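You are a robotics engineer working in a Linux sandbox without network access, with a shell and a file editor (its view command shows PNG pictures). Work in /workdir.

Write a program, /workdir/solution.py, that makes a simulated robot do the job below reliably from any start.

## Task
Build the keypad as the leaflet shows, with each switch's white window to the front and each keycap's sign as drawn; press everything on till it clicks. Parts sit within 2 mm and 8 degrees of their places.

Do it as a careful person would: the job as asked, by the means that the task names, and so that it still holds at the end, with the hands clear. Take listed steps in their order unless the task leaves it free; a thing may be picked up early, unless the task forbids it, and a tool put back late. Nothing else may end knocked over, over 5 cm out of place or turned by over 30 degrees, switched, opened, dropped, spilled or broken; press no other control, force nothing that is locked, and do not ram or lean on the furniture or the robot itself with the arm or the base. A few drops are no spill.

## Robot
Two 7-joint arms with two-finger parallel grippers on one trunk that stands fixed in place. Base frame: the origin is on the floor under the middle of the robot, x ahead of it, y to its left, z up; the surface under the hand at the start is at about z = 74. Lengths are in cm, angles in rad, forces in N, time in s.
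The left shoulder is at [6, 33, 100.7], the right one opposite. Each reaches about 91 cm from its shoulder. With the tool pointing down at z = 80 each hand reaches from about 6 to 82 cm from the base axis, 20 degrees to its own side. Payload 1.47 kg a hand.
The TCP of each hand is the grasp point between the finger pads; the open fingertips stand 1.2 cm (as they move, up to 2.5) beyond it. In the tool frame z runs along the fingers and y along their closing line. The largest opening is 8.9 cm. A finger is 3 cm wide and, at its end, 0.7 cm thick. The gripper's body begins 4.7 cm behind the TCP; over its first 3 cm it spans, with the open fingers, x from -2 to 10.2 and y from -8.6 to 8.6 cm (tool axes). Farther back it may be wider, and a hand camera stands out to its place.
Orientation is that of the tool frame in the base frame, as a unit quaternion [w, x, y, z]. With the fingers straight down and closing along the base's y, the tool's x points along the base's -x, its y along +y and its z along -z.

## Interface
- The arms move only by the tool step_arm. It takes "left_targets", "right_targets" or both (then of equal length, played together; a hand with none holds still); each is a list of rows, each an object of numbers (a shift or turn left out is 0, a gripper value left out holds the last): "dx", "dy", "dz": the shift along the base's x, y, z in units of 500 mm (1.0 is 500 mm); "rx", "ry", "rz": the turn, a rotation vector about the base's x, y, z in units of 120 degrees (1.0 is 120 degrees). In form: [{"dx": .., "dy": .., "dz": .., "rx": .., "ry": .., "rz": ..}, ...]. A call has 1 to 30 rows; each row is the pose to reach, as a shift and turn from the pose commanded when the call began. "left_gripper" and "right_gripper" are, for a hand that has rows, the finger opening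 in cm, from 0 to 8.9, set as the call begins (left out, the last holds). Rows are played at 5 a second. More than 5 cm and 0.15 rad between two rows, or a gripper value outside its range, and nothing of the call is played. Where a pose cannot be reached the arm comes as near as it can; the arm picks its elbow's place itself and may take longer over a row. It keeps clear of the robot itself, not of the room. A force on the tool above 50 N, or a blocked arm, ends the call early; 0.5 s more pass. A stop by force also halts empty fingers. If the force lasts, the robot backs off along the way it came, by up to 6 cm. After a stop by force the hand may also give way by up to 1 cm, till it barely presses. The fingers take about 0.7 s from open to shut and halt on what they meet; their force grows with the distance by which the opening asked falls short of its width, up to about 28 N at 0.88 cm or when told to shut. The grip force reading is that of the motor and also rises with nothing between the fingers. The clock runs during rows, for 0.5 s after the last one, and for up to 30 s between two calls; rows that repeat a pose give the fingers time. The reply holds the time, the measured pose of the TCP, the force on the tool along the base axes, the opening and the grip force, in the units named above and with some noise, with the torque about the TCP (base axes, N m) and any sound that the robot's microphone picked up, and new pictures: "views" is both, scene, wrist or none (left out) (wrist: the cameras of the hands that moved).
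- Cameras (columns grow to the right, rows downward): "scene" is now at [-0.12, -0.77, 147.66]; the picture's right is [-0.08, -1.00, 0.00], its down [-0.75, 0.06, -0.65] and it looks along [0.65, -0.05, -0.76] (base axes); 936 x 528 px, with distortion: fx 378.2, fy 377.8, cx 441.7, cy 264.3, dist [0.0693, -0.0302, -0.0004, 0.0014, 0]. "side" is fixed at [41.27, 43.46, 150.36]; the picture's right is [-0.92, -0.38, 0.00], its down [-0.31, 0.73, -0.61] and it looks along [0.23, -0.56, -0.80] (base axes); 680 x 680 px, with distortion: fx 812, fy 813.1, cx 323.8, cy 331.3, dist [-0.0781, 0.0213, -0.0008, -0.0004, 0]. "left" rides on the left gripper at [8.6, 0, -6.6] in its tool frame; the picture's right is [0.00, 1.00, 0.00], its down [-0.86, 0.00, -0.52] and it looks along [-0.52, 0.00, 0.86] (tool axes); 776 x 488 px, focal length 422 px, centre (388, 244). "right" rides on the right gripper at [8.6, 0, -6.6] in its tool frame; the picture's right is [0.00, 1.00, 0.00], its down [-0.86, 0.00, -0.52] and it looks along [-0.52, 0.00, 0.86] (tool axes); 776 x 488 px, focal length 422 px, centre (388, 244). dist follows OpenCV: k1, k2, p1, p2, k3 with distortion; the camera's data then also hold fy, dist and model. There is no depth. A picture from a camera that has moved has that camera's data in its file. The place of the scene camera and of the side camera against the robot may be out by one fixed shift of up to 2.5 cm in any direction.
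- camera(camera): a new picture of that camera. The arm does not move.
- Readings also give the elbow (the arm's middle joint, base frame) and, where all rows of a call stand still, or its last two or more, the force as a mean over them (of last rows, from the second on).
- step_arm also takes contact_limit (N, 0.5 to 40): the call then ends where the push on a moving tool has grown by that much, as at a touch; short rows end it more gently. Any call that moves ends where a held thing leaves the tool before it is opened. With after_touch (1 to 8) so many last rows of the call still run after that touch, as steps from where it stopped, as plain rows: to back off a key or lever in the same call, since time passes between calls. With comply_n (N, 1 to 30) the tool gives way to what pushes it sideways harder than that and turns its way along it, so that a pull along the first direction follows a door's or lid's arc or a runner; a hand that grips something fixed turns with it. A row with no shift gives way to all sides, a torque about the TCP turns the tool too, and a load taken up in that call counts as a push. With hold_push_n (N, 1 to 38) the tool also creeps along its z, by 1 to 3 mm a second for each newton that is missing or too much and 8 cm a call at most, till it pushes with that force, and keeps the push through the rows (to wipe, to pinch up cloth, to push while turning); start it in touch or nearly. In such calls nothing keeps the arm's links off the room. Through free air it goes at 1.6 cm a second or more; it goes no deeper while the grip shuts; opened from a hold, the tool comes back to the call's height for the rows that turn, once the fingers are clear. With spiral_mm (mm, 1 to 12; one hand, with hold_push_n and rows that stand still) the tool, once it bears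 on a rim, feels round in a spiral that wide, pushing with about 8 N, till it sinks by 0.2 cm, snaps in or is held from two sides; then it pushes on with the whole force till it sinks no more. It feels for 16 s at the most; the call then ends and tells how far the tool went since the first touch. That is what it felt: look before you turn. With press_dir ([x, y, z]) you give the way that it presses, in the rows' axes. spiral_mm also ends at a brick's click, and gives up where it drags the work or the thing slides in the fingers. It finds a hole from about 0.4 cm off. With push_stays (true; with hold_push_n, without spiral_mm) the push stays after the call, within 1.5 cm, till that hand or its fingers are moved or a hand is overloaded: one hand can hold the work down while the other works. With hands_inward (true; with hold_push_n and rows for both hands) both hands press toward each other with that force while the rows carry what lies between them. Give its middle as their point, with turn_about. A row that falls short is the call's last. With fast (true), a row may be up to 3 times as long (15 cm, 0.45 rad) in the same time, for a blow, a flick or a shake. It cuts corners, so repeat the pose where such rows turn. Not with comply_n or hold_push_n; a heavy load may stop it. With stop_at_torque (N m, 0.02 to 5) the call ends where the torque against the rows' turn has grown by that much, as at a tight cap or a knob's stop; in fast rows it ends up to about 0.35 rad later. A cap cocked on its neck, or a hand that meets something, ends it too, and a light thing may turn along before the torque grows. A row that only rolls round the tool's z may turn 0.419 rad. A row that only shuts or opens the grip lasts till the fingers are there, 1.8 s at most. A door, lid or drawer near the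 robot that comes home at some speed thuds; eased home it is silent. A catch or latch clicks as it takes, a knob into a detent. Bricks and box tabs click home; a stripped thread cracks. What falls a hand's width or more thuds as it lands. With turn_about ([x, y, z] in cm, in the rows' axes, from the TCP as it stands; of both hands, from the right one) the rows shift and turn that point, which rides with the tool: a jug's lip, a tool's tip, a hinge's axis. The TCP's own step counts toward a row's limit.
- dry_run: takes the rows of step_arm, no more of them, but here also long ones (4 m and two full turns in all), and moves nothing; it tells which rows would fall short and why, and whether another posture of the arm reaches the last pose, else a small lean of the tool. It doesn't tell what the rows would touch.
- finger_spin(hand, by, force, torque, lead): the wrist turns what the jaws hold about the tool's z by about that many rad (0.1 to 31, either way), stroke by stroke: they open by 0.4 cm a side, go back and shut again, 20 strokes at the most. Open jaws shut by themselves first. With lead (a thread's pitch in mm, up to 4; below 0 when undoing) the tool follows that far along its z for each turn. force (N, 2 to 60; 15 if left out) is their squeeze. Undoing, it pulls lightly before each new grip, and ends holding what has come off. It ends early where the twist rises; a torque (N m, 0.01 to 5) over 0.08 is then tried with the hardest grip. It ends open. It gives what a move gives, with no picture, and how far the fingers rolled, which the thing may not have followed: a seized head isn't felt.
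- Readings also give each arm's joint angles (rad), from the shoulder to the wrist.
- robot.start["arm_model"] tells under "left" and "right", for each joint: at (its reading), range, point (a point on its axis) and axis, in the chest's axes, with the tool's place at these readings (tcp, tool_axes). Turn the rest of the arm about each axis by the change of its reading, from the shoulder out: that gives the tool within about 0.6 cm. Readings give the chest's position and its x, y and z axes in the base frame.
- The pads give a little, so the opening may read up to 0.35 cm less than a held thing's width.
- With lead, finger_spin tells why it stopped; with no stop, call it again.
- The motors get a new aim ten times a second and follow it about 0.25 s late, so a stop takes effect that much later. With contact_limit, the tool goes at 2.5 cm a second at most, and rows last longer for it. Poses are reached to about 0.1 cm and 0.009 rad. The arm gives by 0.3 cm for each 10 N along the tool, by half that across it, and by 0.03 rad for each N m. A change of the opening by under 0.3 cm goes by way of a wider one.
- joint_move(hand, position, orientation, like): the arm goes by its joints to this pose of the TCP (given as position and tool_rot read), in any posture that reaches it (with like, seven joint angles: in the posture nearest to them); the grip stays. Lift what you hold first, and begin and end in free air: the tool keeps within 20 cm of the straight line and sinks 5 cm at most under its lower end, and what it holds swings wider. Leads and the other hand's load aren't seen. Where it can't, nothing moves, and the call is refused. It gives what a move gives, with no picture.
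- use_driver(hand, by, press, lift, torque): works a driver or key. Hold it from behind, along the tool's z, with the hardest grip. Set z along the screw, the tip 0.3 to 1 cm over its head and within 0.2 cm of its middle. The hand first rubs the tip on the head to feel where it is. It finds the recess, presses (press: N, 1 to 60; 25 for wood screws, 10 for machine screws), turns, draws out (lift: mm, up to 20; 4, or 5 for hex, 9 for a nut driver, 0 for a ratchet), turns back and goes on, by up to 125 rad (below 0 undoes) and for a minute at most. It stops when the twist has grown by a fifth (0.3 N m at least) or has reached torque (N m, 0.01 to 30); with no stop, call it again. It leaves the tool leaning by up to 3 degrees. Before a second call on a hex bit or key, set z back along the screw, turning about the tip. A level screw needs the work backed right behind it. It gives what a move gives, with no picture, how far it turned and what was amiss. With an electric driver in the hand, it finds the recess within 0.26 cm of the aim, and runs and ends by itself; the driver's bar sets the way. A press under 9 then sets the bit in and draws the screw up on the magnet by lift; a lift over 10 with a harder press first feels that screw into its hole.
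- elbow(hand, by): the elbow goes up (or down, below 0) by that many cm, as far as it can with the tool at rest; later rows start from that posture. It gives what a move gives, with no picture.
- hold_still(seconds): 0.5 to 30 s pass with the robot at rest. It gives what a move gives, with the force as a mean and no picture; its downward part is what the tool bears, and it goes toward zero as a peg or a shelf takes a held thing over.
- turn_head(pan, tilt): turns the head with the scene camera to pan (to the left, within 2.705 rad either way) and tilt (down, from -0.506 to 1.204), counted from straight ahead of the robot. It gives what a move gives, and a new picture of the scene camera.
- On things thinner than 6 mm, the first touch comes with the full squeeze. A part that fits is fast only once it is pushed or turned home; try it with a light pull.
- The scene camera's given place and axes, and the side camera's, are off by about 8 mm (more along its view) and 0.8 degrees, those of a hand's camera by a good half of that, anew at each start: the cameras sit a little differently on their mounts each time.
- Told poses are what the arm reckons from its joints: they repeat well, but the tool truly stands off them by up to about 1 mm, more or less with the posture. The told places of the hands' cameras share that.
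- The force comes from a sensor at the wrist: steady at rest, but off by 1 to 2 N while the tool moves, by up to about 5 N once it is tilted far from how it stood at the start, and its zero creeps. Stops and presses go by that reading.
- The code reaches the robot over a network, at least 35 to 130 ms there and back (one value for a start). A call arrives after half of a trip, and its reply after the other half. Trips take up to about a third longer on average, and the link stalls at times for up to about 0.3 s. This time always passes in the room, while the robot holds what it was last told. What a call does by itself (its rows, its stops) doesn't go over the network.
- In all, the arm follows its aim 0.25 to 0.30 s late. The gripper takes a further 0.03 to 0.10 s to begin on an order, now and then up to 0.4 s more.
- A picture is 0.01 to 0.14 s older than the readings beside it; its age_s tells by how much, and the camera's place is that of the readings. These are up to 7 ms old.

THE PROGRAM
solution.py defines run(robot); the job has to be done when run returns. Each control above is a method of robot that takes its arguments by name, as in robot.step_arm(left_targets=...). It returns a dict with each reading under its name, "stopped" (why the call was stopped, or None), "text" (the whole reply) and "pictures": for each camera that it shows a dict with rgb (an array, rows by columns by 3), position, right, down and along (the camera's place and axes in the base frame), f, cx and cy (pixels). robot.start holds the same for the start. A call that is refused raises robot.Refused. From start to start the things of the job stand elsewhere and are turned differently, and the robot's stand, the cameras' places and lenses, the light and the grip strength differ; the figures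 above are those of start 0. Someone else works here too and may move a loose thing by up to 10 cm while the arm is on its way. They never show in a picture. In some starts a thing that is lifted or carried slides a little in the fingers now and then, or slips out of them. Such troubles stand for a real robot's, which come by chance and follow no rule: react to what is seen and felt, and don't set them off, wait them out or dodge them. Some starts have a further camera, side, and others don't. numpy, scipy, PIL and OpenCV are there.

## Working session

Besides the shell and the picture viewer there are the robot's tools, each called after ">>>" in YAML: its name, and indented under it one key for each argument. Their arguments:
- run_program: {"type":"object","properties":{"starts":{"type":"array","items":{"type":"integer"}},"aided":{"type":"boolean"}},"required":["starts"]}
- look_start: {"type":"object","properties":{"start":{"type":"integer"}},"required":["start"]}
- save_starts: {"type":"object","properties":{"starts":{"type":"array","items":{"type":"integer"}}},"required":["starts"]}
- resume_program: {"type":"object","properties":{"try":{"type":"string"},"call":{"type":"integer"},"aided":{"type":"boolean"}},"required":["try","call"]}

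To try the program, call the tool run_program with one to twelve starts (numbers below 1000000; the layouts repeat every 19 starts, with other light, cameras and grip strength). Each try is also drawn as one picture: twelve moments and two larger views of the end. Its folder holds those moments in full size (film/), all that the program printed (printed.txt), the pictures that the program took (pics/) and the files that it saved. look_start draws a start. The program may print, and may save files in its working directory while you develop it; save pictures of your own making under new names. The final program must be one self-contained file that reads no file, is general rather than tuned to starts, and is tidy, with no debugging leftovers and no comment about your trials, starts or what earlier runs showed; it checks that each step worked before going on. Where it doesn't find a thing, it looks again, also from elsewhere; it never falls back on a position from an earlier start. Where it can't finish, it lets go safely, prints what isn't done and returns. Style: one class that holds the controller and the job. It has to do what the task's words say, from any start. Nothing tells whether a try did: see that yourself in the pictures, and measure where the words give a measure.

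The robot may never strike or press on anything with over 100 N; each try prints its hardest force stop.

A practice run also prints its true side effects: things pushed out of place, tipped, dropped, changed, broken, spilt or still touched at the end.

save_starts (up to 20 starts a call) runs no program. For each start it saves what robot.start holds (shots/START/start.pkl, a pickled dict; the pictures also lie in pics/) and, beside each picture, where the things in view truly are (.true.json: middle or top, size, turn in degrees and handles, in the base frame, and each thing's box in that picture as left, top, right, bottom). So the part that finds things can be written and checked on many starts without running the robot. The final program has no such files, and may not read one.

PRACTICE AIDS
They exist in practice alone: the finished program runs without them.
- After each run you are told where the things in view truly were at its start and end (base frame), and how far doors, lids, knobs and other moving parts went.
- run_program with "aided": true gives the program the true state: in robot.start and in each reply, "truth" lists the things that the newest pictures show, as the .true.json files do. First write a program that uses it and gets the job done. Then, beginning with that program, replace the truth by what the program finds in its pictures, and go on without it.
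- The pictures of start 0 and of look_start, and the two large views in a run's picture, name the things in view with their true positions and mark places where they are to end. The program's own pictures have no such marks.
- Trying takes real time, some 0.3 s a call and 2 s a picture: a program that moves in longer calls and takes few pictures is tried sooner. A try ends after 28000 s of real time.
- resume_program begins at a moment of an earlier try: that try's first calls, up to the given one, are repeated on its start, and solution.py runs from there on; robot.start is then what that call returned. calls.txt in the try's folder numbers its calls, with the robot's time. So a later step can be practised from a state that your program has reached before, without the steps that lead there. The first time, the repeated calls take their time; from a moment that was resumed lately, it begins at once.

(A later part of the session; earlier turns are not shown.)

```bash
cd /workdir && cat src/f_robot.py
```

```text
# ---------------------------------------------------------------- the robot

EASY_POSTURE = [0.58, 0.4, -0.3, 1.36, 0.19, 1.64, -2.87]
OPEN = 8.9
TOLERANCE = [0.2, 0.2, 8 * DEG]
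TIME_LIMIT = 6000

# What a failed step raises, and what a picture with nothing to measure in it may raise.
TROUBLE = (RuntimeError, ValueError, IndexError, cv2.error)

# How well a part's pose is known: roughly, from one clear view of it upright, from three sides.
GUESSED, SEEN, EXAMINED = range(3)


class KeypadBuilder:
    """Finds the kit, then fills the body's seats in the leaflet's order.

    A step that does not work out raises RuntimeError.  The robot then frees its hands, looks
    again and plans anew.
    """

    def __init__(self, robot):
        self.robot, self.state, self.snaps = robot, robot.start, 0
        self.hands = [Record(name=name, side=side, held=None, parked=False, mount=np.zeros(6), gain=1)
                      for name, side in (("left", 1), ("right", -1))]
        for hand in self.hands:
            hand.camera = inverse(self.tool(hand)) @ self.camera_pose(robot.start["pictures"][hand.name])
        self.ground = np.full(MAP_SIZE, TABLE, "f4")
        self.obstacles = np.zeros(MAP_SIZE, "f4")
        self.body = self.tray = None
        self.fixtures, self.parts, self.failed_tools, self.failed_pushes, self.blanks = [], [], [], [], []
        order = [(SWITCHES, place) for place in HOLES] + [(SCREENS, SCREEN_PLACE)]
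        order += [(CAPS[k], HOLES[k]) for k in (3, 2, 1, 0, 7, 6, 5, 4)] + [(KNOBS, place) for place in SHAFTS]
        self.seats = [Record(kind=kind, own=shift([*place, kind.seat_height]), part=None, askew=False)
                      for kind, place in order]

    # ------------------------------------------------------------ moving

    def call(self, control, **arguments):
        """Uses a control, and keeps count of the parts that snapped in and did not pop out again."""
        try:
            reply = getattr(self.robot, control)(**arguments)
        except self.robot.Refused as refusal:
            raise RuntimeError(f"{control} was refused: {refusal}") from refusal
        self.state = {**self.state, **reply}
        heard = " ".join(line for line in reply["text"].splitlines() if line.startswith("heard"))
        self.snaps += heard.count("snap") - heard.count("pop")

    def tool(self, hand):
        w, *vector = self.state[hand.name + "_tool_rot"]
        return shift(self.state[hand.name + "_position"]) @ turn(Rotation.from_quat([*vector, w]).as_rotvec())

    def force(self, hand):
        return np.array(self.state[hand.name + "_force"])

    def width(self, hand):
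        return self.state[hand.name + "_gripper_width"]

    def play(self, hand, poses, opening=None, **options):
        """Moves through the poses; returns whether the hand got through them without a stop."""
        if opening is not None:
            options[hand.name + "_gripper"] = float(opening)
        for k in range(0, len(poses), 22):
            start = self.tool(hand)
            steps = [difference(start, pose) / np.repeat([50, 120 * DEG], 3) for pose in poses[k:k + 22]]
            rows = [dict(zip(("dx", "dy", "dz", "rx", "ry", "rz"), step.tolist())) for step in steps]
            self.call("step_arm", **{hand.name + "_targets": rows}, **options)
            if hand.held and self.width(hand) < hand.held.grip.width - 0.5:
                self.forget(hand.held.part)
                hand.held = None
                raise RuntimeError("the part slipped out of the fingers")
            if "passed its limit" in self.state["text"]:
                raise RuntimeError(f"the {hand.name} hand ran into something")
            if self.state["stopped"] or "out of reach" in self.state["text"]:
                return False
        return True

    def go(self, hand, goal, stride, **options):
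        return self.play(hand, route(hand.side, [self.tool(hand), goal], stride), **options)

    def set_fingers(self, hand, opening):
        self.play(hand, [self.tool(hand)], opening)

    def travel(self, hand, goal, opening=None):
        """Goes to a pose; an arm that has wound itself up on the way is unwound and tries again."""
        hand.parked = False
        for last_try in (False, True):
            arrived = self.play(hand, self.way(hand, goal, opening) + [goal], opening)
            if arrived and length(difference(self.tool(hand), goal) * np.repeat([1, 10], 3)) < 0.8:
                return
            if last_try or self.state["stopped"]:
                raise RuntimeError(f"the {hand.name} hand did not get where it was sent")
            tool, home = self.tool(hand), np.array([50, 16 * hand.side, TABLE + 26])
            for at in ([*origin(tool)[:2], home[2]], home):
                self.go(hand, placed(self.tool(hand), np.array(at)), 3.0)
            self.unwind(hand, shift(home) @ attitude(0.6 * hand.side, 0))

    def way(self, hand, goal, opening):
        """The tool poses of the way to a goal that needs the least lift over the room."""
        start, width = self.tool(hand), self.width(hand)
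        points = hand_points(*sorted([width, opening or width]))
        if hand.held:
            points = np.vstack([points, moved(hand.held.pose, hand.held.part.kind.shape.points)])
        heights, ways = widened(self.heights(hand.held and hand.held.part), 0.6), []
        stride = 3.0 if hand.held else 4.5
        aside = (origin(start) + origin(goal)) / 2 - 9 * X
        for detour, vias in ((0, []), (2, [placed(start, origin(goal))]), (2, [placed(goal, origin(start))]),
                             (4, [placed(start, aside), placed(goal, aside)])):
            path = np.array([start, *route(hand.side, [start, *vias, goal], 1.0)])
            level = max((path[:, 2, 3] - clearance(heights, path, points)).max() + 0.9, path[:, 2, 3].min())
            corners = [shift(max(level - pose[2, 3], 0) * Z) @ pose for pose in (start, *vias, goal)]
            path = route(hand.side, [start, *corners, goal], stride)
            ways.append((level + detour + 50 * max(0.3 - posture(hand.side, np.array(path))[0].min(), 0), path))
        return min(ways, key=first)[1]

    def park(self, hand):
        if not hand.parked:
            self.travel(hand, shift([42, 33 * hand.side, TABLE + 29]) @ attitude(0.6 * hand.side, 0))
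            hand.parked = True

    def make_room_for(self, hand):
        self.park(self.hands[hand.side > 0])

    def unwind(self, hand, pose):
        """Goes to a high pose by the joints, so that elbow and wrist are in an easy posture."""
        *vector, w = Rotation.from_matrix(pose[:3, :3]).as_quat().tolist()
        self.call("joint_move", hand=hand.name, position=origin(pose).tolist(), orientation=[w, *vector],
                  like=EASY_POSTURE)

    # ------------------------------------------------------------ seeing

    @staticmethod
    def camera_pose(picture):
        axes = np.column_stack([picture[name] for name in ("right", "down", "along")])
        return shift(picture["position"]) @ turn(Rotation.from_matrix(axes).as_rotvec())

    def look(self, hand):
        self.call("camera", camera=hand.name)
        picture = self.state["pictures"][hand.name]
        told = self.camera_pose(picture)
        view = Record(hand=hand, raw=picture["rgb"], f=picture["f"], told=told, width=self.width(hand),
                      centre=np.array([picture["cx"], picture["cy"]]) - 0.5, tool=told @ inverse(hand.camera))
        return self.corrected(view)

    @staticmethod
    def corrected(view):
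        """The view with its camera's mounting error and colour cast taken out."""
        view.pose, view.rgb = view.told @ nudged(SAME, view.hand.mount), view.raw.astype("f4") * view.hand.gain
        view.hidden = cover(view, [(shape, view.tool @ pose) for pose in finger_poses(view.width)
                                   for shape in (FINGER, KNUCKLE)])
        return view

    def look_at(self, hand, target, distance, winding, pitch=10 * DEG):
        """Looks at a point from a free pose near that distance, winding of the wrist and pitch."""
        bearing = posture(hand.side, shift(target) @ attitude(0, 0))[2] - np.pi
        options = grid(np.arange(-6, 7) * 0.25, np.arange(-30, 21, 10) * DEG, [1, 1.2, 1.5])
        tools = []
        for aside, lean, scale in options:
            tool = attitude(bearing + hand.side * (winding + aside), lean)
            tools.append(shift(target - moved(tool @ hand.camera, distance * scale * Z)) @ tool)
        tools = np.array(tools)
        cost = strain(hand.side, tools) + abs(options - [0, pitch, 1]) @ [1, 1.5, 2]
        cost[clearance(widened(self.heights(), 1.5), tools, hand_points(0, OPEN)) < 4] = np.inf
        if not np.isfinite(cost.min()):
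            raise RuntimeError("there is no free place to look from")
        self.travel(hand, tools[np.argmin(cost)], None if hand.held else OPEN)
        return self.look(hand)

    def things(self, parts):
        """The posed models of the fixtures and these parts."""
        return ([(fixture.shape, fixture.pose) for fixture in self.fixtures]
                + [(part.kind.shape, part.pose) for part in parts])

    def heights(self, without=None):
        others = [part for part in self.parts if part is not without]
        return stamped(np.maximum(self.ground, self.obstacles), self.things(others))

    def floor(self):
        """The heights of everything that a part may lie on."""
        return stamped(self.ground, self.things([]))

    def lying_parts(self):
        return [part for part in self.parts if not any(hand.held and hand.held.part is part for hand in self.hands)]

    def riders(self, fixture):
        """The parts that sit on a fixture."""
        half = fixture.shape.points.max(0)[:2]
        return [part for part in self.lying_parts()
                if (abs(origin(inverse(fixture.pose) @ part.pose)[:2]) < half).all()]

    def follow(self, fixture, view, radius=0):
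        """Measures a fixture's pose anew, if need be searching that far round; its parts go with it."""
        riders = self.riders(fixture)
        things = [(fixture.shape, SAME)] + [(part.kind.shape, inverse(fixture.pose) @ part.pose) for part in riders]
        sigmas = [0.5, 0.5, 0.1, 0.002, 0.002, 0.05]
        pose, share = fit([view], things, fixture.pose, sigmas, (16, 6, 3, 2))
        if share < 0.62:
            starts = [shift(0.25 * way) @ fixture.pose for way in (X, -X, Y, -Y, 0.6 * Z, -0.6 * Z)]
            if share < 0.55 and radius:
                seeds = [nudged(fixture.pose, np.r_[0, 0, 0, angle * Z]) for angle in np.arange(-9, 10) * 5 * DEG]
                starts.append(recognise([view], things, seeds, area(radius, 0.22), sigmas)[1])
            fits = [(pose, share)] + [fit([view], things, start, sigmas) for start in starts]
            pose, share = max(fits, key=itemgetter(1))
        log("   follow", "body" if fixture is self.body else "tray", difference(fixture.pose, pose), share)  #D
        if share < 0.45:
            return False
        pose = levelled(pose)
        for part in riders:
            part.pose = pose @ inverse(fixture.pose) @ part.pose
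        fixture.pose = pose
        return True

    def survey(self):
        """Sweeps the bench with both hand cameras, if need be from several places, and maps it."""
        for ahead in (48, 40, 56, 46):
            try:
                views = [view for hand in self.hands for view in self.sweep(hand, ahead)]
                views += self.find_body(views, ahead)
                self.map_bench([self.corrected(view) for view in views])
                return
            except TROUBLE as trouble:
                print(f"{trouble}; looking again")
                log("SURVEY TROUBLE", trouble)  #D
                for hand in self.hands:
                    self.park(hand)
        raise RuntimeError("the kit could not be found")

    def find_body(self, views, ahead):
        """Finds the body in a sweep and calibrates the hand cameras on it; returns the views this took."""
        for hand, own in zip(self.hands, (views[:2], views[4:6])):
            hand.mount, hand.gain = np.zeros(6), white_balance(np.vstack([view.raw for view in own]))
            hand.mount = mount_from_fingers(self.corrected(own[0]))
        downward = [self.corrected(view) for view in views[:2] + views[4:6]]
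        score, body = self.find_fixture(BODY, downward, [ahead + 12, 0, TABLE + MAT_HEIGHT + BODY_HEIGHT])
        log("body", score, difference(SAME, body))  #D
        if score < 0.55:
            raise RuntimeError("the keypad's body is not to be seen")
        self.body, measured, close = Record(shape=BODY, pose=body), [], []
        self.fixtures = [self.body]
        for hand in self.hands:
            self.make_room_for(hand)
            close += [self.look_at(hand, origin(body), 21, winding) for winding in (0.5, 2.0)]
            own = [view for view in downward + close if view.hand is hand]
            hand.mount, pose, shares = calibrate(own, hand.mount, body)
            log("calibrated", hand.name, hand.mount, difference(SAME, pose), shares)  #D
            if shares.min() < 0.55:
                raise RuntimeError(f"the {hand.name} camera's pictures of the body do not agree")
            measured.append(difference(SAME, pose) * [1, 1, 1, 0, 0, 1])
        self.body.pose = nudged(SAME, np.mean(measured, axis=0))
        return close

    def map_bench(self, views):
        """Finds the mat, the tray, the screen's holder, the parts and what is in the way."""
        downward, mat = views[:2] + views[4:6], self.body.pose[2, 3] - BODY_HEIGHT
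        self.ground = stamped(np.full(MAP_SIZE, mat - MAT_HEIGHT, "f4"), [find_mat(downward, self.body.pose)])
        self.fixtures = [self.body]
        for shape, height in ((TRAY, TRAY_HEIGHT), (HOLDER, 0.95)):
            score, pose = self.find_fixture(shape, downward, [*origin(self.body.pose)[:2], mat + height])
            log("fixture", score, difference(SAME, pose))  #D
            if score > 0.55:
                self.fixtures.append(Record(shape=shape, pose=pose))
        self.tray = next((fixture for fixture in self.fixtures if fixture.shape is TRAY), None)
        self.map_obstacles(views[:8])
        self.notice(downward, thorough=False)
        self.notice(views, thorough=True)
        self.map_obstacles(views[:8])

    def map_obstacles(self, views):
        """Maps from stereo pairs whatever is not part of the kit."""
        views = [masked(view, self.things(self.parts)) for view in views]
        self.obstacles = obstacle_map(np.vstack(list(map(stereo, views[::2], views[1::2]))), self.floor())

    def sweep(self, hand, ahead):
        """Two stereo pairs from high up: one looking down, one looking ahead."""
        views = []
        for aside, pitch in ((12, 12), (19, 12), (17, -22), (11, -22)):
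            tool = attitude(0.1 * hand.side, pitch * DEG)
            tool = shift([ahead, aside * hand.side, TABLE + 36] - origin(tool @ hand.camera)) @ tool
< truncated lines 281-541 >
...ange, room)  #D
            return False
        self.go(hand, raised(tool, 1.6), 1.5)
        if not self.settle_at(hand, tool):
            raise RuntimeError(f"a finger met something beside the {part.kind.name}")
        held = inverse(self.tool(hand)) @ part.pose
        for opening in (leg.grip.width - 0.25, 0):
            self.set_fingers(hand, opening)
        log("   gripped", self.width(hand), self.force(hand), difference(tool, self.tool(hand)))  #D
        if not leg.grip.width - 0.2 < self.width(hand) < leg.grip.widest + 0.1:
            self.set_fingers(hand, leg.grip.opening)
            raise RuntimeError(f"the fingers did not close properly on the {part.kind.name}")
        held[1, 3] = inverse(leg.grasp)[1, 3]
        hand.held = Record(part=part, pose=held, grip=leg.grip)
        self.go(hand, shift(2.4 * Z) @ self.tool(hand), 0.8)
        return True

    def measure_hold(self, hand, view):
        """Finds how the part sits in the fingers, where it may have swung or slid."""
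        held, best = hand.held, (0.0, SAME)
        for swing, slide in product((0, -0.3, 0.3, -0.6, 0.6), (0, 0.35)):
            if best[0] < 0.55:
                guess = view.tool @ nudged(held.pose, np.array([0, 0, slide, 0, swing, 0]))
                pose, share = fit([view], [(held.part.kind.shape, SAME)], guess,
                                  [0.12, 0.05, 0.12, 0.06, 0.08, 0.02], (20, 8, 3, 3, 2), view.tool)
                best = max(best, (share - 0.08 * bool(swing or slide), inverse(view.tool) @ pose), key=first)
        log("   in hand", best[0], difference(held.pose, best[1]), "w", self.width(hand))  #D
        if best[0] > 0.4:
            held.pose = best[1]
        return best[0] > 0.4

    def aim(self, hand, place):
        """Hovers over a place and measures the held part against it; returns the tool's goal."""
        held, kind = hand.held, hand.held.part.kind
        hover = shift((kind.entry + 0.9) * Z)
        goal = self.place_on(place.base, place.own).pose @ inverse(held.pose)
        for _ in range(4):
            if length(difference(self.tool(hand), hover @ goal)[:3]) > 1.5:
                self.travel(hand, shift(1.5 * Z) @ hover @ goal)
            if not self.go(hand, hover @ goal, 0.5, contact_limit=5):
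                raise RuntimeError(f"something is in the way of the {kind.name}")
            view = self.look(hand)
            if not self.measure_hold(hand, view) and place.base:
                raise RuntimeError(f"the {kind.name} does not sit in the fingers as it should")
            if place.base and not self.follow(place.base, masked(view, [(kind.shape, view.tool @ held.pose)]), 1.5):
                raise RuntimeError(f"the place for the {kind.name} is not where it was")
            goal = self.place_on(place.base, place.own).pose @ inverse(held.pose)
            room = clearance(self.heights(held.part), goal[None], held.grip.points)[0]
            if place.base and (room < -0.2 or posture(hand.side, hover @ goal)[0] < 0.2):
                raise RuntimeError(f"the {kind.name} cannot be put in with this hold")
            off = difference(hover @ goal, view.tool)
            if length(off[:2]) < 0.35 and length(off[3:]) < 3 * DEG:
                break
        return goal

    def press(self, hand, goal, entry, push):
        """Lowers the tool toward its goal till a part snaps or it pushes that hard, then eases off.

        In touch it gives way sideways and makes up for the arm's bending outward.  Returns how
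        far above the goal the tool got.
        """
        rest, snaps, bent = self.force(hand), self.snaps, np.zeros(3)
        self.go(hand, shift((entry + 0.4) * Z) @ goal, 0.5, contact_limit=5)
        for _ in range(30):
            tool, force = self.tool(hand), self.force(hand) - rest
            above = tool[2, 3] - goal[2, 3]
            log("      press", difference(goal, tool), force, "CLICK" * (self.snaps > snaps))  #D
            astray = above < -0.8 or length(force[:2]) > 8 or length(difference(tool, goal)[:2]) > 0.7
            if self.snaps > snaps or force[2] > push or astray:
                break
            if length(force) < 1.2:
                self.play(hand, [nudged(tool, 0.4 * difference(tool, shift((above - 0.6) * Z) @ goal))])
            else:
                inward = unit(SHOULDER[:2] * [1, hand.side] - tool[:2, 3]) * 0.08 * (force[2] > 1.5)
                step = np.r_[0.05 * force[:2] + inward, -0.25]
                self.play(hand, [shift(step) @ tool])
                bent += step + origin(tool) - origin(self.tool(hand))
        self.play(hand, [shift(-bent) @ self.tool(hand)])
        log("      eased", difference(goal, self.tool(hand)), self.force(hand) - rest, bent)  #D
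        return above

    def put(self, hand, place):
        """Lowers the held part into its place and lets go.

        A part that stays on the rim, or does not snap into the body even as the hand begins to
        rise, is lifted and tried again a little to each side.
        """
        held, entry, latches = hand.held, hand.held.part.kind.entry, place.base is self.body
        for tries, aside in enumerate([0 * X, X, -X, Y, -Y, 0 * X, X + Y, -X - Y, X - Y, Y - X]):
            goal, snaps = shift(0.12 * aside) @ self.aim(hand, place), self.snaps
            high = self.press(hand, goal, entry, 7 if latches else 2) - entry
            if self.snaps > snaps or not place.base or high < -0.17 and (tries > 4 or not latches):
                break
            if high > 0.35:
                raise RuntimeError(f"something is in the way of the {held.part.kind.name}")
            self.play(hand, [shift(0.2 * Z) @ self.tool(hand)])
            if self.snaps > snaps:
                break
            self.go(hand, shift((entry + 0.9) * Z) @ goal, 0.5)
        else:
            raise RuntimeError(f"the {held.part.kind.name} would not go in")
        held.part.pose, hand.held = self.place_on(place.base, place.own).pose, None
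        held.part.trust = SEEN if place.base else GUESSED
        self.set_fingers(hand, held.grip.opening - 0.1)
        log("      let go", difference(goal, self.tool(hand)), self.force(hand), self.width(hand))  #D
        self.go(hand, raised(self.tool(hand), 3.0), 1.0)

    def set_down(self, hand, anywhere):
        """Puts the held part in the best place that its present grasp allows."""
        held, kind = hand.held, hand.held.part.kind
        places = [place for place in self.resting_places(kind, held.part, np.pi) if not (anywhere and place.base)]
        poses = np.array([place.pose for place in places])
        tools = poses @ inverse(held.pose)
        cost = strain(hand.side, tools) + 3 * (1 + tools[:, 2, 2]) - poses[:, 2, 2]
        cost += 10 * np.maximum(-clearance(widened(self.heights(held.part), 0.1), tools, held.grip.points), 0)
        self.put(hand, places[np.argmin(cost)])

    def free_hands(self):
        for hand, anywhere in product(self.hands, (False, True)):
            if hand.held:
                with suppress(*TROUBLE):
                    self.set_down(hand, anywhere)

    def thumb(self, part, push):
        """Presses on the top of a part with the shut fingertips."""
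        tools = fingertip_poses(origin(part.pose) + part.kind.shape.points[:, 2].max() * Z)
        room = clearance(widened(self.heights(part), 0.1), tools, hand_points(0, 0))
        costs = np.array([strain(hand.side, tools) + hand.parked + 4 * (1 + tools[:, 2, 2])
                          + 8 * np.maximum(0.25 - room, 0) for hand in self.hands])
        arm, best = np.unravel_index(np.argmin(costs), costs.shape)
        hand, hover = self.hands[arm], shift(2.5 * Z) @ tools[best]
        self.make_room_for(hand)
        self.travel(hand, hover, 0)
        was = origin(part.pose)
        self.follow(self.body, self.look(hand))
        self.press(hand, shift(origin(part.pose) - was) @ tools[best], part.kind.entry, push)
        self.go(hand, hover, 1.0)

    def shove(self, part):
        """Pushes a part that no grasp suits to a roomier place with the shut fingertips."""
        push = best_push(moved(part.pose, part.kind.shape.points),
                         widened(self.heights(part), 0.1), widened(self.heights(), 0.1), self.failed_pushes)
        if not push:
            raise RuntimeError(f"no hand can get at the {part.kind.name}")
        hand, start, stroke = self.hands[push[0]], *push[1:]
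        log("shove", hand.name, part.kind.name, origin(part.pose), stroke, start[:3, 2], origin(start))  #D
        self.make_room_for(hand)
        self.travel(hand, raised(start, 2.5), 0)
        self.settle_at(hand, start)
        self.go(hand, shift(stroke) @ self.tool(hand), 0.5, contact_limit=4)
        self.failed_pushes.append((middle_of(part), stroke))
        self.go(hand, shift(-0.3 * unit(stroke) + 3 * Z) @ self.tool(hand), 1.0)
        self.forget(part)
        self.review(origin(part.pose) + 0.6 * stroke, 22, 0.6)

    # ------------------------------------------------------------ the job

    def misfit(self, seat, pose):
        """How far a pose is from a seat: sideways, upward and in its turn."""
        off = difference(self.body.pose @ seat.own, pose)
        return np.array([length(off[:2]), off[2], tilt(pose) if seat.kind is KNOBS else length(off[3:])])

    def shows(self, view, seat, limits):
        """Whether the view shows the right part in a seat, within these limits of misfit."""
        pose, share = fit([view], [(seat.kind.shape, SAME)], self.body.pose @ seat.own,
                          [0.05, 0.05, 0.4, 0.05, 0.05, 0.1], (10, 5, 3, 2))
        log("   seat shows", seat.kind.name, share, self.misfit(seat, pose))  #D
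        return share > 0.4 and (self.misfit(seat, pose) < limits).all()

    def secure(self, seat, part):
        """Sees to it that the part standing in a seat has snapped in, and none beside it has popped."""
        seated = sorted((other for other in self.parts if other.seated),
                        key=lambda other: length(origin(other.pose) - origin(part.pose)))
        for target, push in [(part, 12), (part, 20), *product(seated[:3], [12]), (part, 28), (None, 0)]:
            if self.snaps > len(seated):
                break
            limits = [0.25, seat.kind.entry + 0.15, 10 * DEG] if target else TOLERANCE
            if not self.shows(self.overlook(origin(part.pose), 19, 0.6), seat, limits):
                part.trust, seat.askew = GUESSED, True
                return
            if target:
                self.thumb(target, push)
        self.snaps = len(seated) + 1
        part.pose, part.seated, seat.part = self.body.pose @ seat.own, True, part

    def fill(self, seat):
        """Makes one move toward filling a seat."""
        self.free_hands()
        self.examine_guesses(seat.kind)
        if not self.loose(seat.kind, self.parts):
            self.search_for(seat.kind)
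        if seat.askew or not self.standing_in(seat):
            seat.askew = False
            self.bring(seat)
        for part in self.standing_in(seat):
            self.secure(seat, part)

    def standing_in(self, seat):
        return [part for part in self.loose(seat.kind, self.lying_parts()) if part.trust != GUESSED
                and (self.misfit(seat, part.pose) < [0.25, seat.kind.entry + 0.15, 10 * DEG]).all()]

    def bring(self, seat):
        """Carries a part to a seat or to a stop on the way; one that cannot be gripped is pushed."""
        leg, part = self.plan(seat), self.next_parts(seat.kind)[0]
        if not leg and part.trust == EXAMINED:
            leg = self.plan_rescue(part)
        if not leg:
            (self.shove if part.trust == EXAMINED else self.examine)(part)
            return
        try:
            if self.take(leg):
                self.put(leg.hand, leg.end)
        except RuntimeError as trouble:
            print(f"{trouble}; looking again")
            log("TROUBLE", trouble)  #D
            leg.part.trust = GUESSED
            self.back_off(leg.hand)
            self.search_for(seat.kind)

    def back_off(self, hand):
        """Leaves a pose that gave trouble, so that later plans shun it, and looks at the place."""
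        tool = self.tool(hand)
        self.failed_tools.append((hand, tool))
        self.go(hand, raised(tool, 2.5), 1.0)
        self.overlook(origin(self.body.pose), 24, 0.6)
        winding = 0.6 + 0.7 * ((len(self.failed_tools) - 1) % 3)
        self.review(np.r_[moved(tool, 2.4 * Z)[:2], TABLE + 1.5], 24, winding)

    def start_over(self, kind, back):
        """Forgets the loose parts of a kind and maps the bench anew from that far before the body."""
        self.free_hands()
        for part in self.loose(kind, self.lying_parts()):
            self.forget(part)
        self.blanks = []
        self.overlook(origin(self.body.pose), 27, 0.6)
        for hand in self.hands:
            self.park(hand)
        self.map_bench([view for hand in self.hands for view in self.sweep(hand, self.body.pose[0, 3] - back)])

    def finish(self, seat):
        """Keeps at a seat till it is filled or the attempts are used up."""
        attempts = 0
        while not seat.part:
            attempts += 1
            if attempts > 32 or self.state["t"] > TIME_LIMIT:
                raise RuntimeError(f"the {seat.kind.name} could not be fitted")
            try:
                if attempts % 8 == 0:
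                    self.start_over(seat.kind, 13 + attempts / 4)
                self.fill(seat)
            except TROUBLE as trouble:
                print(f"{trouble}; mapping the bench again")
                log("BIG TROUBLE", trouble)  #D
                attempts |= 7

    def inspect(self):
        """Looks the keypad over, and reopens the seats that show a fault from two sides."""
        faulty = self.seats[len(HOLES):]
        for winding in (0.6, 2.0):
            if faulty:
                view = self.overlook(origin(self.body.pose), 21, winding)
                faulty = [seat for seat in faulty if not self.shows(view, seat, TOLERANCE)]
        for seat in faulty:
            seat.part.seated, seat.part.trust, seat.part = False, GUESSED, None
        return not faulty

    def assemble(self):
        if not self.body:  #D
            self.survey()  #D
        #F self.survey()
        for _ in range(3):
            for seat in self.seats:
                checkpoint(self, seat)  #D
                self.finish(seat)
            if self.inspect():
                break

    def build(self):
        try:
            self.assemble()
        except TROUBLE as trouble:
            print(trouble)
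        self.free_hands()
        for hand in self.hands:
            with suppress(*TROUBLE):
                self.park(hand)
        left = [seat.kind.name for seat in self.seats if not seat.part]
        print("Not in place: " + ", ".join(left) if left else "The keypad is built.")


def run(robot):
    KeypadBuilder(robot).build()
```

```bash
cd /workdir && grep -n "" runs/027_start87/log.txt | sed -n '/ 5[0-9][0-9] /,$p' | head -90 | cut -c1-170
```

```text
386: 504 1011.6    in hand 0.75 [0.00 0.01 0.01 0.006 0.001 -0.000] w 1.41
387: 504 1011.6    follow body [0.06 -0.03 -0.10 0.000 0.001 0.000] 0.82
388: 505 1012.9       press [-0.05 0.05 0.85 0.002 0.001 -0.003] [-0.30 0.00 -0.50] 
389: 506 1013.7       press [-0.04 -0.00 0.68 0.002 0.001 -0.003] [0.50 0.00 -0.20] 
390: 507 1014.4       press [0.02 -0.00 0.38 0.002 -0.002 -0.003] [-0.20 0.10 0.10] 
391: 508 1015.2       press [0.04 0.01 0.34 -0.001 -0.002 -0.003] [-2.00 -0.60 3.40] 
392: 509 1016.0       NOTE heard: snap
393: 509 1016.0       press [-0.12 0.07 -0.02 -0.002 -0.004 -0.003] [2.40 1.90 1.10] CLICK
394: 510 1016.8       eased [-0.12 0.08 -0.02 -0.005 -0.004 -0.003] [1.40 0.70 3.10] [-0.01 -0.12 0.11]
395: 511 1017.7       let go [-0.12 0.03 -0.17 -0.002 -0.001 -0.003] [-1.30 -0.90 2.00] 2.31
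396: 512 1018.9 ==== seat 7 cpu 343.67
397: 515 1027.6    follow body [0.01 -0.00 -0.03 0.000 0.000 0.002] 0.80
398: 515 1027.6    follow tray [-0.03 -0.04 -0.01 -0.000 -0.000 0.001] 0.97
399: 515 1027.6    follow tray [0.10 -0.02 -0.01 -0.000 0.000 -0.002] 0.98
400: 517 1032.1    follow body [-0.01 0.04 0.02 -0.000 0.000 -0.001] 0.81
401: 520 1043.5    follow body [-0.04 -0.09 0.01 0.000 0.000 -0.001] 0.82
402: 520 1043.5    follow tray [-0.04 -0.01 0.03 0.000 0.000 -0.001] 0.99
403: 520 1043.5    follow tray [-0.02 -0.01 -0.00 0.000 0.000 -0.001] 0.94
404: 520 1043.5    noticed switch 0.35 0 [70.03 -12.89 77.39 -0.033 2.54 -1.81]
405: 523 1053.0    follow body [0.03 0.06 -0.01 0.001 0.000 0.000] 0.79
406: 525 1057.1    follow body [0.01 0.01 0.01 0.000 0.000 0.000] 0.69
407: 527 1061.2    follow body [-0.01 0.01 0.00 -0.000 0.000 -0.000] 0.70
408: 527 1061.2    examined switch 0.03 3 [70.28 -12.86 76.80] was [70.03 -13.00 77.36] tilt 90.11
409: 527 1061.2    examined switch 0.03 3 [70.28 -12.86 76.80] was [70.03 -13.00 77.36] tilt 90.11
410: 530 1099.9    follow body [0.08 -0.01 -0.00 0.000 0.000 0.000] 0.75
411: 532 1106.0    follow body [-0.06 -0.05 -0.04 0.000 0.000 -0.000] 0.83
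412: 532 1106.0    follow tray [0.04 -0.01 -0.01 -0.000 0.000 -0.001] 0.98
413: 532 1106.0    noticed switch 0.39 0 [78.48 -35.14 75.55 2.31 1.35 -0.82]
414: 538 1118.6    examined switch 0.38 3 [76.61 -36.10 75.00] was [78.44 -35.20 75.47] tilt 164.88
415: 544 1150.1    follow tray [-0.02 -0.02 0.04 -0.000 0.000 -0.001] 0.99
416: 544 1150.1    follow tray [-0.01 -0.00 -0.01 0.000 -0.000 0.002] 0.99
417: 550 1164.8    follow body [0.04 -0.14 0.04 -0.000 0.000 0.001] 0.76
418: 550 1164.8    follow tray [0.03 -0.03 -0.00 -0.000 0.000 0.001] 0.99
419: 553 1172.6    follow body [-0.10 0.21 -0.02 0.000 -0.000 0.001] 0.77
420: 555 1176.6    noticed switch 0.35 0 [69.74 -35.24 75.70 2.34 0.77 0.31]
421: 561 1190.1    examined switch 0.30 3 [70.75 -35.82 74.96] was [69.78 -35.29 75.62] tilt 152.52
422: 565 1216.0    follow tray [-0.02 0.11 0.02 0.000 -0.000 0.000] 0.98
423: 568 1224.1    follow body [0.11 -0.06 0.00 0.000 0.000 -0.001] 0.78
424: 570 1230.2    follow body [-0.02 0.01 0.07 0.000 0.000 0.001] 0.77
425: 570 1230.2    follow tray [0.15 -0.05 0.01 0.000 0.000 0.000] 1.00
426: 570 1230.2    follow tray [0.03 0.09 0.01 0.000 0.000 0.006] 0.79
427: 575 1245.4    follow tray [-0.16 0.03 -0.00 0.000 -0.000 -0.000] 0.99
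428: 575 1245.4    follow tray [-0.14 -0.05 0.02 0.000 0.000 -0.005] 1.00
429: 581 1264.4    follow tray [-0.02 0.01 -0.00 -0.000 -0.000 -0.001] 0.93
430: 581 1264.4 BIG TROUBLE no switch is to be seen
431: 584 1272.4    follow body [0.02 0.00 -0.01 0.000 0.000 -0.000] 0.82
432: 584 1272.4    follow tray [0.14 -0.05 -0.00 0.000 -0.000 0.001] 0.96
433: 584 1272.4    follow tray [0.22 0.03 0.00 0.000 -0.000 -0.002] 0.98
434: 603 1290.9 fixture 0.93 [68.65 8.72 75.75 -0.000 -0.000 -3.14]
435: 603 1290.9 fixture 0.92 [79.15 11.02 75.67 0.000 0.000 0.004]
436: 603 1290.9    noticed switch 0.61 0 [68.01 -3.06 77.42 -2.91 -0.100 -1.17]
437: 606 1315.8    follow body [-0.05 -0.01 -0.02 0.000 -0.000 -0.001] 0.77
438: 606 1315.8    follow tray [0.09 0.01 -0.01 0.000 -0.000 0.000] 0.93
439: 608 1320.0    follow body [-0.02 -0.01 -0.03 0.000 -0.000 0.001] 0.75
440: 610 1324.1    follow body [-0.01 0.04 0.01 0.001 -0.000 -0.001] 0.80
441: 610 1324.1    examined switch 0.34 3 [67.93 -3.23 76.79] was [68.08 -3.06 77.34] tilt 157.38
442: 610 1324.1    examined switch 0.33 3 [67.41 -3.06 77.34] was [68.08 -3.06 77.34] tilt 177.04
443: 613 1356.3    follow body [0.04 -0.04 -0.00 0.000 0.000 -0.000] 0.79
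444: 613 1356.3    follow tray [-0.00 -0.01 -0.01 -0.000 -0.000 0.001] 0.99
445: 613 1356.3    follow tray [0.09 -0.00 -0.01 -0.000 0.000 -0.004] 0.98
446: 615 1361.1    follow body [-0.03 0.06 -0.01 -0.000 0.000 -0.000] 0.82
447: 615 1361.1    noticed switch 0.35 0 [61.25 -35.23 75.59 0.98 2.48 1.01]
448: 621 1378.3    examined switch 0.32 3 [60.66 -35.90 75.12] was [61.31 -35.17 75.51] tilt 160.24
449: 625 1405.3    follow body [-0.03 -0.09 0.01 0.000 0.000 -0.001] 0.81
450: 625 1405.3    follow tray [-0.05 -0.00 0.00 0.000 0.000 -0.001] 0.99
451: 625 1405.3    follow tray [-0.06 -0.00 -0.01 -0.000 0.000 -0.002] 0.95
452: 625 1405.3    noticed switch 0.36 0 [69.93 -12.87 77.36 0.70 2.78 -1.26]
453: 628 1414.3    follow body [0.01 0.06 -0.02 0.001 0.000 0.001] 0.80
454: 630 1418.4    follow body [0.02 -0.00 0.02 0.000 0.000 -0.000] 0.70
455: 632 1422.5    follow body [-0.02 0.02 0.01 0.000 0.001 0.000] 0.70
456: 632 1422.5    examined switch 0.04 3 [69.85 -13.31 76.30] was [69.91 -12.95 77.29] tilt 30.35
457: 632 1422.5    examined switch 0.04 3 [69.85 -13.31 76.30] was [69.91 -12.95 77.29] tilt 30.35
458: 635 1457.5    follow body [0.07 -0.00 -0.02 0.000 0.000 -0.001] 0.75
459: 637 1463.3    follow body [-0.02 -0.03 -0.01 0.000 0.000 0.000] 0.82
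460: 637 1463.3    follow tray [0.08 0.01 -0.02 -0.000 0.000 -0.001] 0.99
461: 639 1468.0    noticed switch 0.40 0 [59.14 -35.42 75.54 -2.13 -1.20 0.41]
462: 645 1481.0    examined switch 0.33 3 [59.12 -35.71 75.12] was [59.08 -35.38 75.46] tilt 145.85
463: 649 1503.3    follow tray [0.02 -0.01 0.03 -0.000 0.000 -0.001] 1.00
464: 649 1503.3    follow tray [0.01 -0.00 -0.01 0.000 -0.000 0.002] 0.99
465: 652 1509.2    noticed switch 0.36 0 [75.05 -35.54 76.23 -0.005 -3.12 0.20]
466: 658 1524.4    examined switch 0.31 3 [76.11 -36.01 75.09] was [75.05 -35.56 76.12] tilt 139.12
467: 662 1548.7    follow body [0.02 -0.08 0.02 -0.000 0.000 0.001] 0.76
468: 662 1548.7    follow tray [-0.01 0.02 -0.00 -0.000 -0.000 0.001] 0.99
469: 662 1548.7    noticed switch 0.46 0 [60.87 38.86 74.74 -1.72 0.86 -0.64]
470: 668 1563.5    examined switch 0.00 3 [60.95 38.92 74.71] was [60.95 38.92 74.71] tilt 103.34
471: 672 1590.7    follow body [-0.02 0.11 0.02 0.000 -0.000 0.001] 0.75
472: 674 1595.2    noticed switch 0.33 0 [73.86 -35.20 75.76 1.39 -2.20 0.41]
473: 680 1610.2    examined switch 0.33 3 [75.62 -35.94 75.15] was [73.84 -35.26 75.67] tilt 163.07
474: 684 1636.3    follow tray [-0.02 0.05 0.01 -0.000 -0.000 0.000] 0.98
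475: 684 1636.3    noticed switch 0.36 0 [62.06 27.19 74.99 -0.89 -2.62 0.97]
```

```bash
cd /workdir && sed -n 281,545p src/f_robot.py
```

```text
            if views:
                self.travel(hand, tool, OPEN)
            else:
                self.unwind(hand, tool)
                self.play(hand, [tool], OPEN)
            views.append(self.look(hand))
        return views

    @staticmethod
    def find_fixture(shape, views, near):
        seeds, best = turned_about([SAME], near, 48), (0.0, SAME)
        for view in views:
            if best[0] < 0.8:
                found = recognise([view], [(shape, SAME)], seeds, area(30, 0.2), [0.5, 0.5, 0.3, 0.003, 0.003, 0.1])
                best = max(best, found, key=first)
        return best[0], levelled(best[1])

    def notice(self, views, thorough):
        """Searches the views for the parts that are not known yet; the surest finds come first."""
        for kinds in (KINDS[:-1], [KNOBS]):
            found = []
            for view, least in [*product(views, [0.8]), (None, 0.33 if thorough else 0.6)]:
                for kind in filter(self.missing, kinds if view else ()):
                    found += self.candidates(view, kind, thorough or kind is SCREENS)
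                for score, part in sorted(found, key=first, reverse=True):
                    if score > least and self.missing(part.kind) and self.is_vacant(middle_of(part)):
                        log("   noticed", part.kind.name, score, part.trust, difference(SAME, part.pose))  #D
                        self.parts.append(part)
                        patch = widened(stamped(0 * self.ground, [(part.kind.shape, part.pose)]), 1.3)
                        self.obstacles[self.obstacles < patch + 1.5] = 0

    def candidates(self, view, kind, thorough):
        """What in a view may be a missing part, with its score; what was a blank before counts less."""
        floor, support, room = self.floor(), stamped(self.ground, self.things(self.lying_parts())), self.heights()
        levels = np.arange(support.max(), support.min() - 0.1, -0.1)
        view = masked(view, [(part.kind.shape, part.pose) for part in self.lying_parts() if not part.seated])
        if seated := [part for part in self.parts if part.seated]:
            view = unexplained(view, kind, seated, BRIGHT * (kind is SWITCHES))
        top = overhead(view, np.array([*view.pose[:2, 3] + 10 * view.pose[:2, 2], levels[-1] + 1.7]), 42, 5)
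        count = self.missing(kind) + 3
        spots = blobs(top, kind.colour, 1.5 if kind is SWITCHES else 3, count)
        if kind is KNOBS:
            spots = np.vstack([discs(top, 5.5, count + 3), spots])
        elif kind is SWITCHES and thorough:
            spots = np.vstack([spots, blobs(top, np.array(BLACK), 3, count)])
        for spot in spots:
            ray = np.array([on_level(top, spot, level + 0.9) for level in levels]) - 0.9 * Z
            at = ray[np.argmax(ray[:, 2] - 0.1 <= support[cells(ray)])]
            at[2] = support[cells(at)]
            sight = np.linspace(at + 4 * Z, origin(view.pose), 60)
            reach = length([at[0], abs(at[1])] - SHOULDER[:2])
            if reach < 84 and (sight[:, 2] > room[cells(sight)]).all():
                doubt = 0.1 * (not in_view(view, at + Z, int(12 * kind.shape.radius)))
                doubt += 0.2 * sum(other is kind and length(blank - at) < 2 for other, blank in self.blanks)
                upright = turned_about([SAME], at, 1 if kind is KNOBS else 24)
                score, pose = identify([view], kind, upright, kind.sliding)
                plain = score - doubt > 0.68 and at[2] == floor[cells(at)] and kind is not SCREENS
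                if thorough and score < 0.78:
                    other = identify([view], kind, turned_about(kind.likely, at, 18), TUMBLING)
                    if other[0] > score + 0.03:
                        score, pose, plain = *other, False
                yield score - doubt, Record(kind=kind, pose=pose, seated=False, trust=SEEN if plain else GUESSED)

    @staticmethod
    def loose(kind, parts):
        return [part for part in parts if part.kind is kind and not part.seated]

    def forget(self, part):
        self.parts = [other for other in self.parts if other is not part]

    def missing(self, kind):
        return kind.count - sum(part.kind is kind for part in self.parts)

    def is_vacant(self, points):
        return np.all([length(middle_of(part) - points) > 0.9 for part in self.lying_parts()], axis=0)

    def overlook(self, target, *stance):
        """Looks at a place with the nearer hand and follows the fixtures that it sees."""
        hand = next((hand for hand in self.hands if hand.held), self.hands[int(target[1] < 0)])
        self.make_room_for(hand)
        view = self.look_at(hand, target, *stance)
        if hand.held:
            view = masked(view, [(hand.held.part.kind.shape, view.tool @ hand.held.pose)])
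        for fixture in self.fixtures:
            if in_view(view, origin(fixture.pose)):
                self.follow(fixture, view, 13)
        return view

    def review(self, target, distance, winding):
        """Looks at a place, and brings all that is known about it up to date."""
        view = self.overlook(target, distance, winding)
        for part in self.lying_parts():
            if not part.seated and part.trust != GUESSED and in_view(view, origin(part.pose)):
                if not self.confirm(part, view, 0.5):
                    log("   gone", part.kind.name, origin(part.pose))  #D
                    self.forget(part)
        self.notice([view], thorough=True)

    @staticmethod
    def confirm(part, view, least):
        """Whether the view shows a part near its known place with that score; corrects its pose."""
        seeds = [part.pose]
        if part.trust == SEEN and part.kind is not KNOBS:
            seeds += turned_about([SAME], origin(part.pose))
        score, pose = identify([view], part.kind, seeds, part.kind.sliding)
        if least > 0.5: log("   seen", score, difference(part.pose, pose))  #D
        found = score > least - 0.14 * (part.kind is KNOBS)
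        if found:
            part.pose = pose
        return found

    def examine(self, part):
        """Looks at a part from three sides to learn how it lies; forgets it if it is not there."""
        at, views = middle_of(part), []
        for winding in np.array([0.5, 2.3, 4.1]) + 0.6 * (len(self.blanks) % 3):
            with suppress(RuntimeError):
                views.append(self.overlook(at, 17, winding, 0))
        self.forget(part)
        room, spots = self.heights(), at + area(1.8, lifts=np.arange(-2, 2.6, 0.15))
        highest = widened(room, 1.2) + 0.4 + 0.6 * part.kind.shape.radius
        supported = (spots[:, 2] > room[cells(spots)]) & (spots[:, 2] < highest[cells(spots)])
        spots = spots[supported & self.is_vacant(spots)]
        near = [other for other in self.lying_parts() if length(middle_of(other) - at) < 6]
        seeds, score = turned_about(part.kind.any_way, at, 16), 0
        for brightness in (0, BRIGHT) if any(other.kind is part.kind for other in near) else (0,):
            if views and len(spots) and score < 0.65:
                rest = [unexplained(view, part.kind, near, brightness) for view in views]
                found = identify(rest, part.kind, seeds, TUMBLING, spots - at, 16)
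                score, part.pose = max((score, part.pose), found, key=first)
                log("   examined", part.kind.name, found[0], len(views), moved(found[1], part.kind.shape.middle), "was", at, "tilt", tilt(found[1]) / DEG)  #D
        if score > 0.48 and self.is_vacant(middle_of(part)):
            part.trust = EXAMINED
            self.parts.append(part)
        else:
            self.blanks.append((part.kind, at))

    def examine_guesses(self, kind):
        for part in self.loose(kind, self.lying_parts()):
            if part.trust == GUESSED:
                self.examine(part)

    def search_for(self, kind):
        """Looks over the bench from several sides until all parts of a kind are known."""
        places = [(0, 0), (-3, -14), (-3, 14), (-14, 0), (10, 0), (8, -22), (8, 22), (-14, -22), (-14, 22)]
        self.examine_guesses(kind)
        for winding, place in product((0.6, 2.0), places):
            if self.missing(kind):
                with suppress(RuntimeError):
                    self.review(origin(self.body.pose) + [*place, -BODY_HEIGHT], 27, winding)
                self.examine_guesses(kind)

    # ------------------------------------------------------------ planning

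    def next_parts(self, kind):
        """The parts of a kind to choose from; one that lies on the body has to go first."""
        parts = self.loose(kind, self.riders(self.body)) or self.loose(kind, self.parts)
        if not parts:
            raise RuntimeError(f"no {kind.name} is to be seen")
        return parts

    def plan(self, seat):
        """The next leg toward filling a seat, if there is one: straight there, or by way of a stop."""
        kind, parts = seat.kind, self.next_parts(seat.kind)
        sources = [Record(part=part, turn=spin) for part in parts for spin in kind.turns]
        goals = [self.place_on(self.body, seat.own @ spin) for spin in kind.turns]
        alone, most_tilt = parts[0] if len(parts) == 1 else None, max(tilt(part.pose) for part in parts) + 0.35
        return (self.best_leg(kind.grips, sources, goals, [], alone, 32 * DEG, 3.5)
                or self.best_leg(kind.grips, sources, goals, self.resting_places(kind, alone, most_tilt),
                                 alone, 71 * DEG, np.inf))

    def plan_rescue(self, part):
        """A leg that lifts a part to the free mat in whatever way it can be pinched, if there is one."""
        points = moved(part.pose, part.kind.shape.points)
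        foot = np.r_[middle_of(part)[:2], points[:, 2].min()]
        grips = list(pinches(points - foot, part.pose[:3, 2]))
        source = Record(part=part, turn=inverse(part.pose) @ shift(foot))
        goals = [self.place_on(None, pose) for pose in turned_about([SAME], self.free_spot(part) + 0.2 * Z, 6)]
        return grips and self.best_leg(grips, [source], goals, [], part, 50 * DEG, 6.5)

    def best_leg(self, grips, sources, goals, stops, without, steepest, bound):
        """The first leg of the cheapest way within a bound: part, hand, grasp and where to put it."""
        own_costs = np.concatenate([one.costs for one in grips])
        tools = np.vstack([one.tools for one in grips])
        for source in sources:
            source.pose = source.part.pose @ source.turn
        for places, part in [*[([source], source.part) for source in sources], (goals + stops, without)]:
            heights = self.heights(part)
            heights = widened(heights, 0.1), widened(heights, 0.3)
            for place in places:
                place.costs = grasp_costs(grips, place.pose, heights, steepest) + self.bad_experience(place.pose, tools)
        cost, source, arm, grasp, end = first_leg(own_costs, sources, goals, stops)
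        if cost >= bound:
            if bound == 6.5: log("no pinch", cost)  #D
            return None
        log("pinch" if bound == 6.5 else "plan", source.part.kind.name, self.hands[arm].name, "cost", cost, "from", origin(source.pose), tilt(source.pose) / DEG,  #D
            "to", origin(end.pose), tilt(end.pose) / DEG, "leans",  #D
            *[tilt(p.pose @ tools[grasp] @ turn(np.pi * X)) / DEG for p in (source, end)], "own", own_costs[grasp], (source.turn @ tools[grasp])[:3, 1])  #D
        return Record(part=source.part, hand=self.hands[arm], grasp=source.turn @ tools[grasp],
                      grip=[one for one in grips for _ in one.costs][grasp],
                      end=self.place_on(end.base, end.own @ inverse(source.turn)))

    def bad_experience(self, pose, grasps):
        """A cost for each arm on the grasps that lead to tool poses like those that did not work."""
        costs = np.zeros((2, len(grasps)))
        for hand, failed in self.failed_tools:
            apart = length((grasps - inverse(pose) @ failed)[:, :3].reshape(-1, 12) * ([3, 3, 3, 0.7] * 3))
            costs[int(hand.side < 0)] += 2 * np.exp(-apart ** 2)
        return costs

    @staticmethod
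    def place_on(base, own):
        return Record(base=base, own=own, pose=base.pose @ own if base else own)

    def free_spot(self, without):
        """The roomiest place on the mat that both hands reach."""
        mat = np.median(self.ground[self.ground > self.ground.min()])
        uneven = abs(self.heights(without) - mat) > 0.05
        room = ndimage.distance_transform_edt(~uneven[::3, ::3]) * 3 * CELL
        spots = MAP_CORNER + grid(*map(np.arange, room.shape)) * 3 * CELL
        reach = np.maximum(*[length(spots - SHOULDER[:2] * [1, side]) for side in (1, -1)])
        cost = np.maximum(reach - 66, 0) - 3 * np.minimum(room.ravel(), 4.5) + 0.01 * reach
        return np.r_[spots[np.argmin(cost)], mat]

    def resting_places(self, kind, without, most_tilt):
        """Where a part can be put down between two grasps: on the free mat, or in the tray."""
        poses = [pose for pose in kind.rests if tilt(pose) < most_tilt]
        places = [self.place_on(None, pose) for pose in turned_about(poses, self.free_spot(without), 8)]
        heights = widened(self.heights(without), 0.9)
        for pocket in POCKETS if kind is SWITCHES and self.tray else ():
            if heights[cells(moved(self.tray.pose, [*pocket, 0]))] < self.tray.pose[2, 3] + 0.1:
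                places += [self.place_on(self.tray, own) for own in turned_about([SAME], [*pocket, 0], 4)]
        return places

    # ------------------------------------------------------------ handling

    def settle_at(self, hand, goal):
        """Feels its way down to a pose and makes up for what the arm fell short by."""
        self.go(hand, goal, 0.5, contact_limit=4)
        for _ in range(2):
            off = difference(self.tool(hand), goal)
            log("      settle", -off)  #D
            if self.state["stopped"] or abs(off[:3]).max() < 0.08:
                break
            self.play(hand, [nudged(self.tool(hand), 0.7 * off)], contact_limit=4)
        return self.tool(hand)[2, 3] < goal[2, 3] + 0.18

    def take(self, leg):
        """Picks up the leg's part; returns False if it lies otherwise than planned."""
        hand, part = leg.hand, leg.part
        self.make_room_for(hand)
        self.travel(hand, raised(part.pose @ leg.grasp, 3.0), leg.grip.opening)
        view, planned = self.look(hand), part.pose
        if self.tray and any(rider is part for rider in self.riders(self.tray)):
            self.follow(self.tray, view)
        if not self.confirm(part, view, 0.6) and part.trust != EXAMINED:
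            part.trust = GUESSED
            return False
        change, tool = difference(planned, part.pose), part.pose @ leg.grasp
        room = clearance(widened(self.heights(part), 0.1), tool[None], leg.grip.points)[0]
        if length(change[:3]) > 0.35 or length(change[3:]) > 7 * DEG or room < -0.05:
            log("   replan", change, room)  #D
            return False
        self.go(hand, raised(tool, 1.6), 1.5)
        if not self.settle_at(hand, tool):
            raise RuntimeError(f"a finger met something beside the {part.kind.name}")
```

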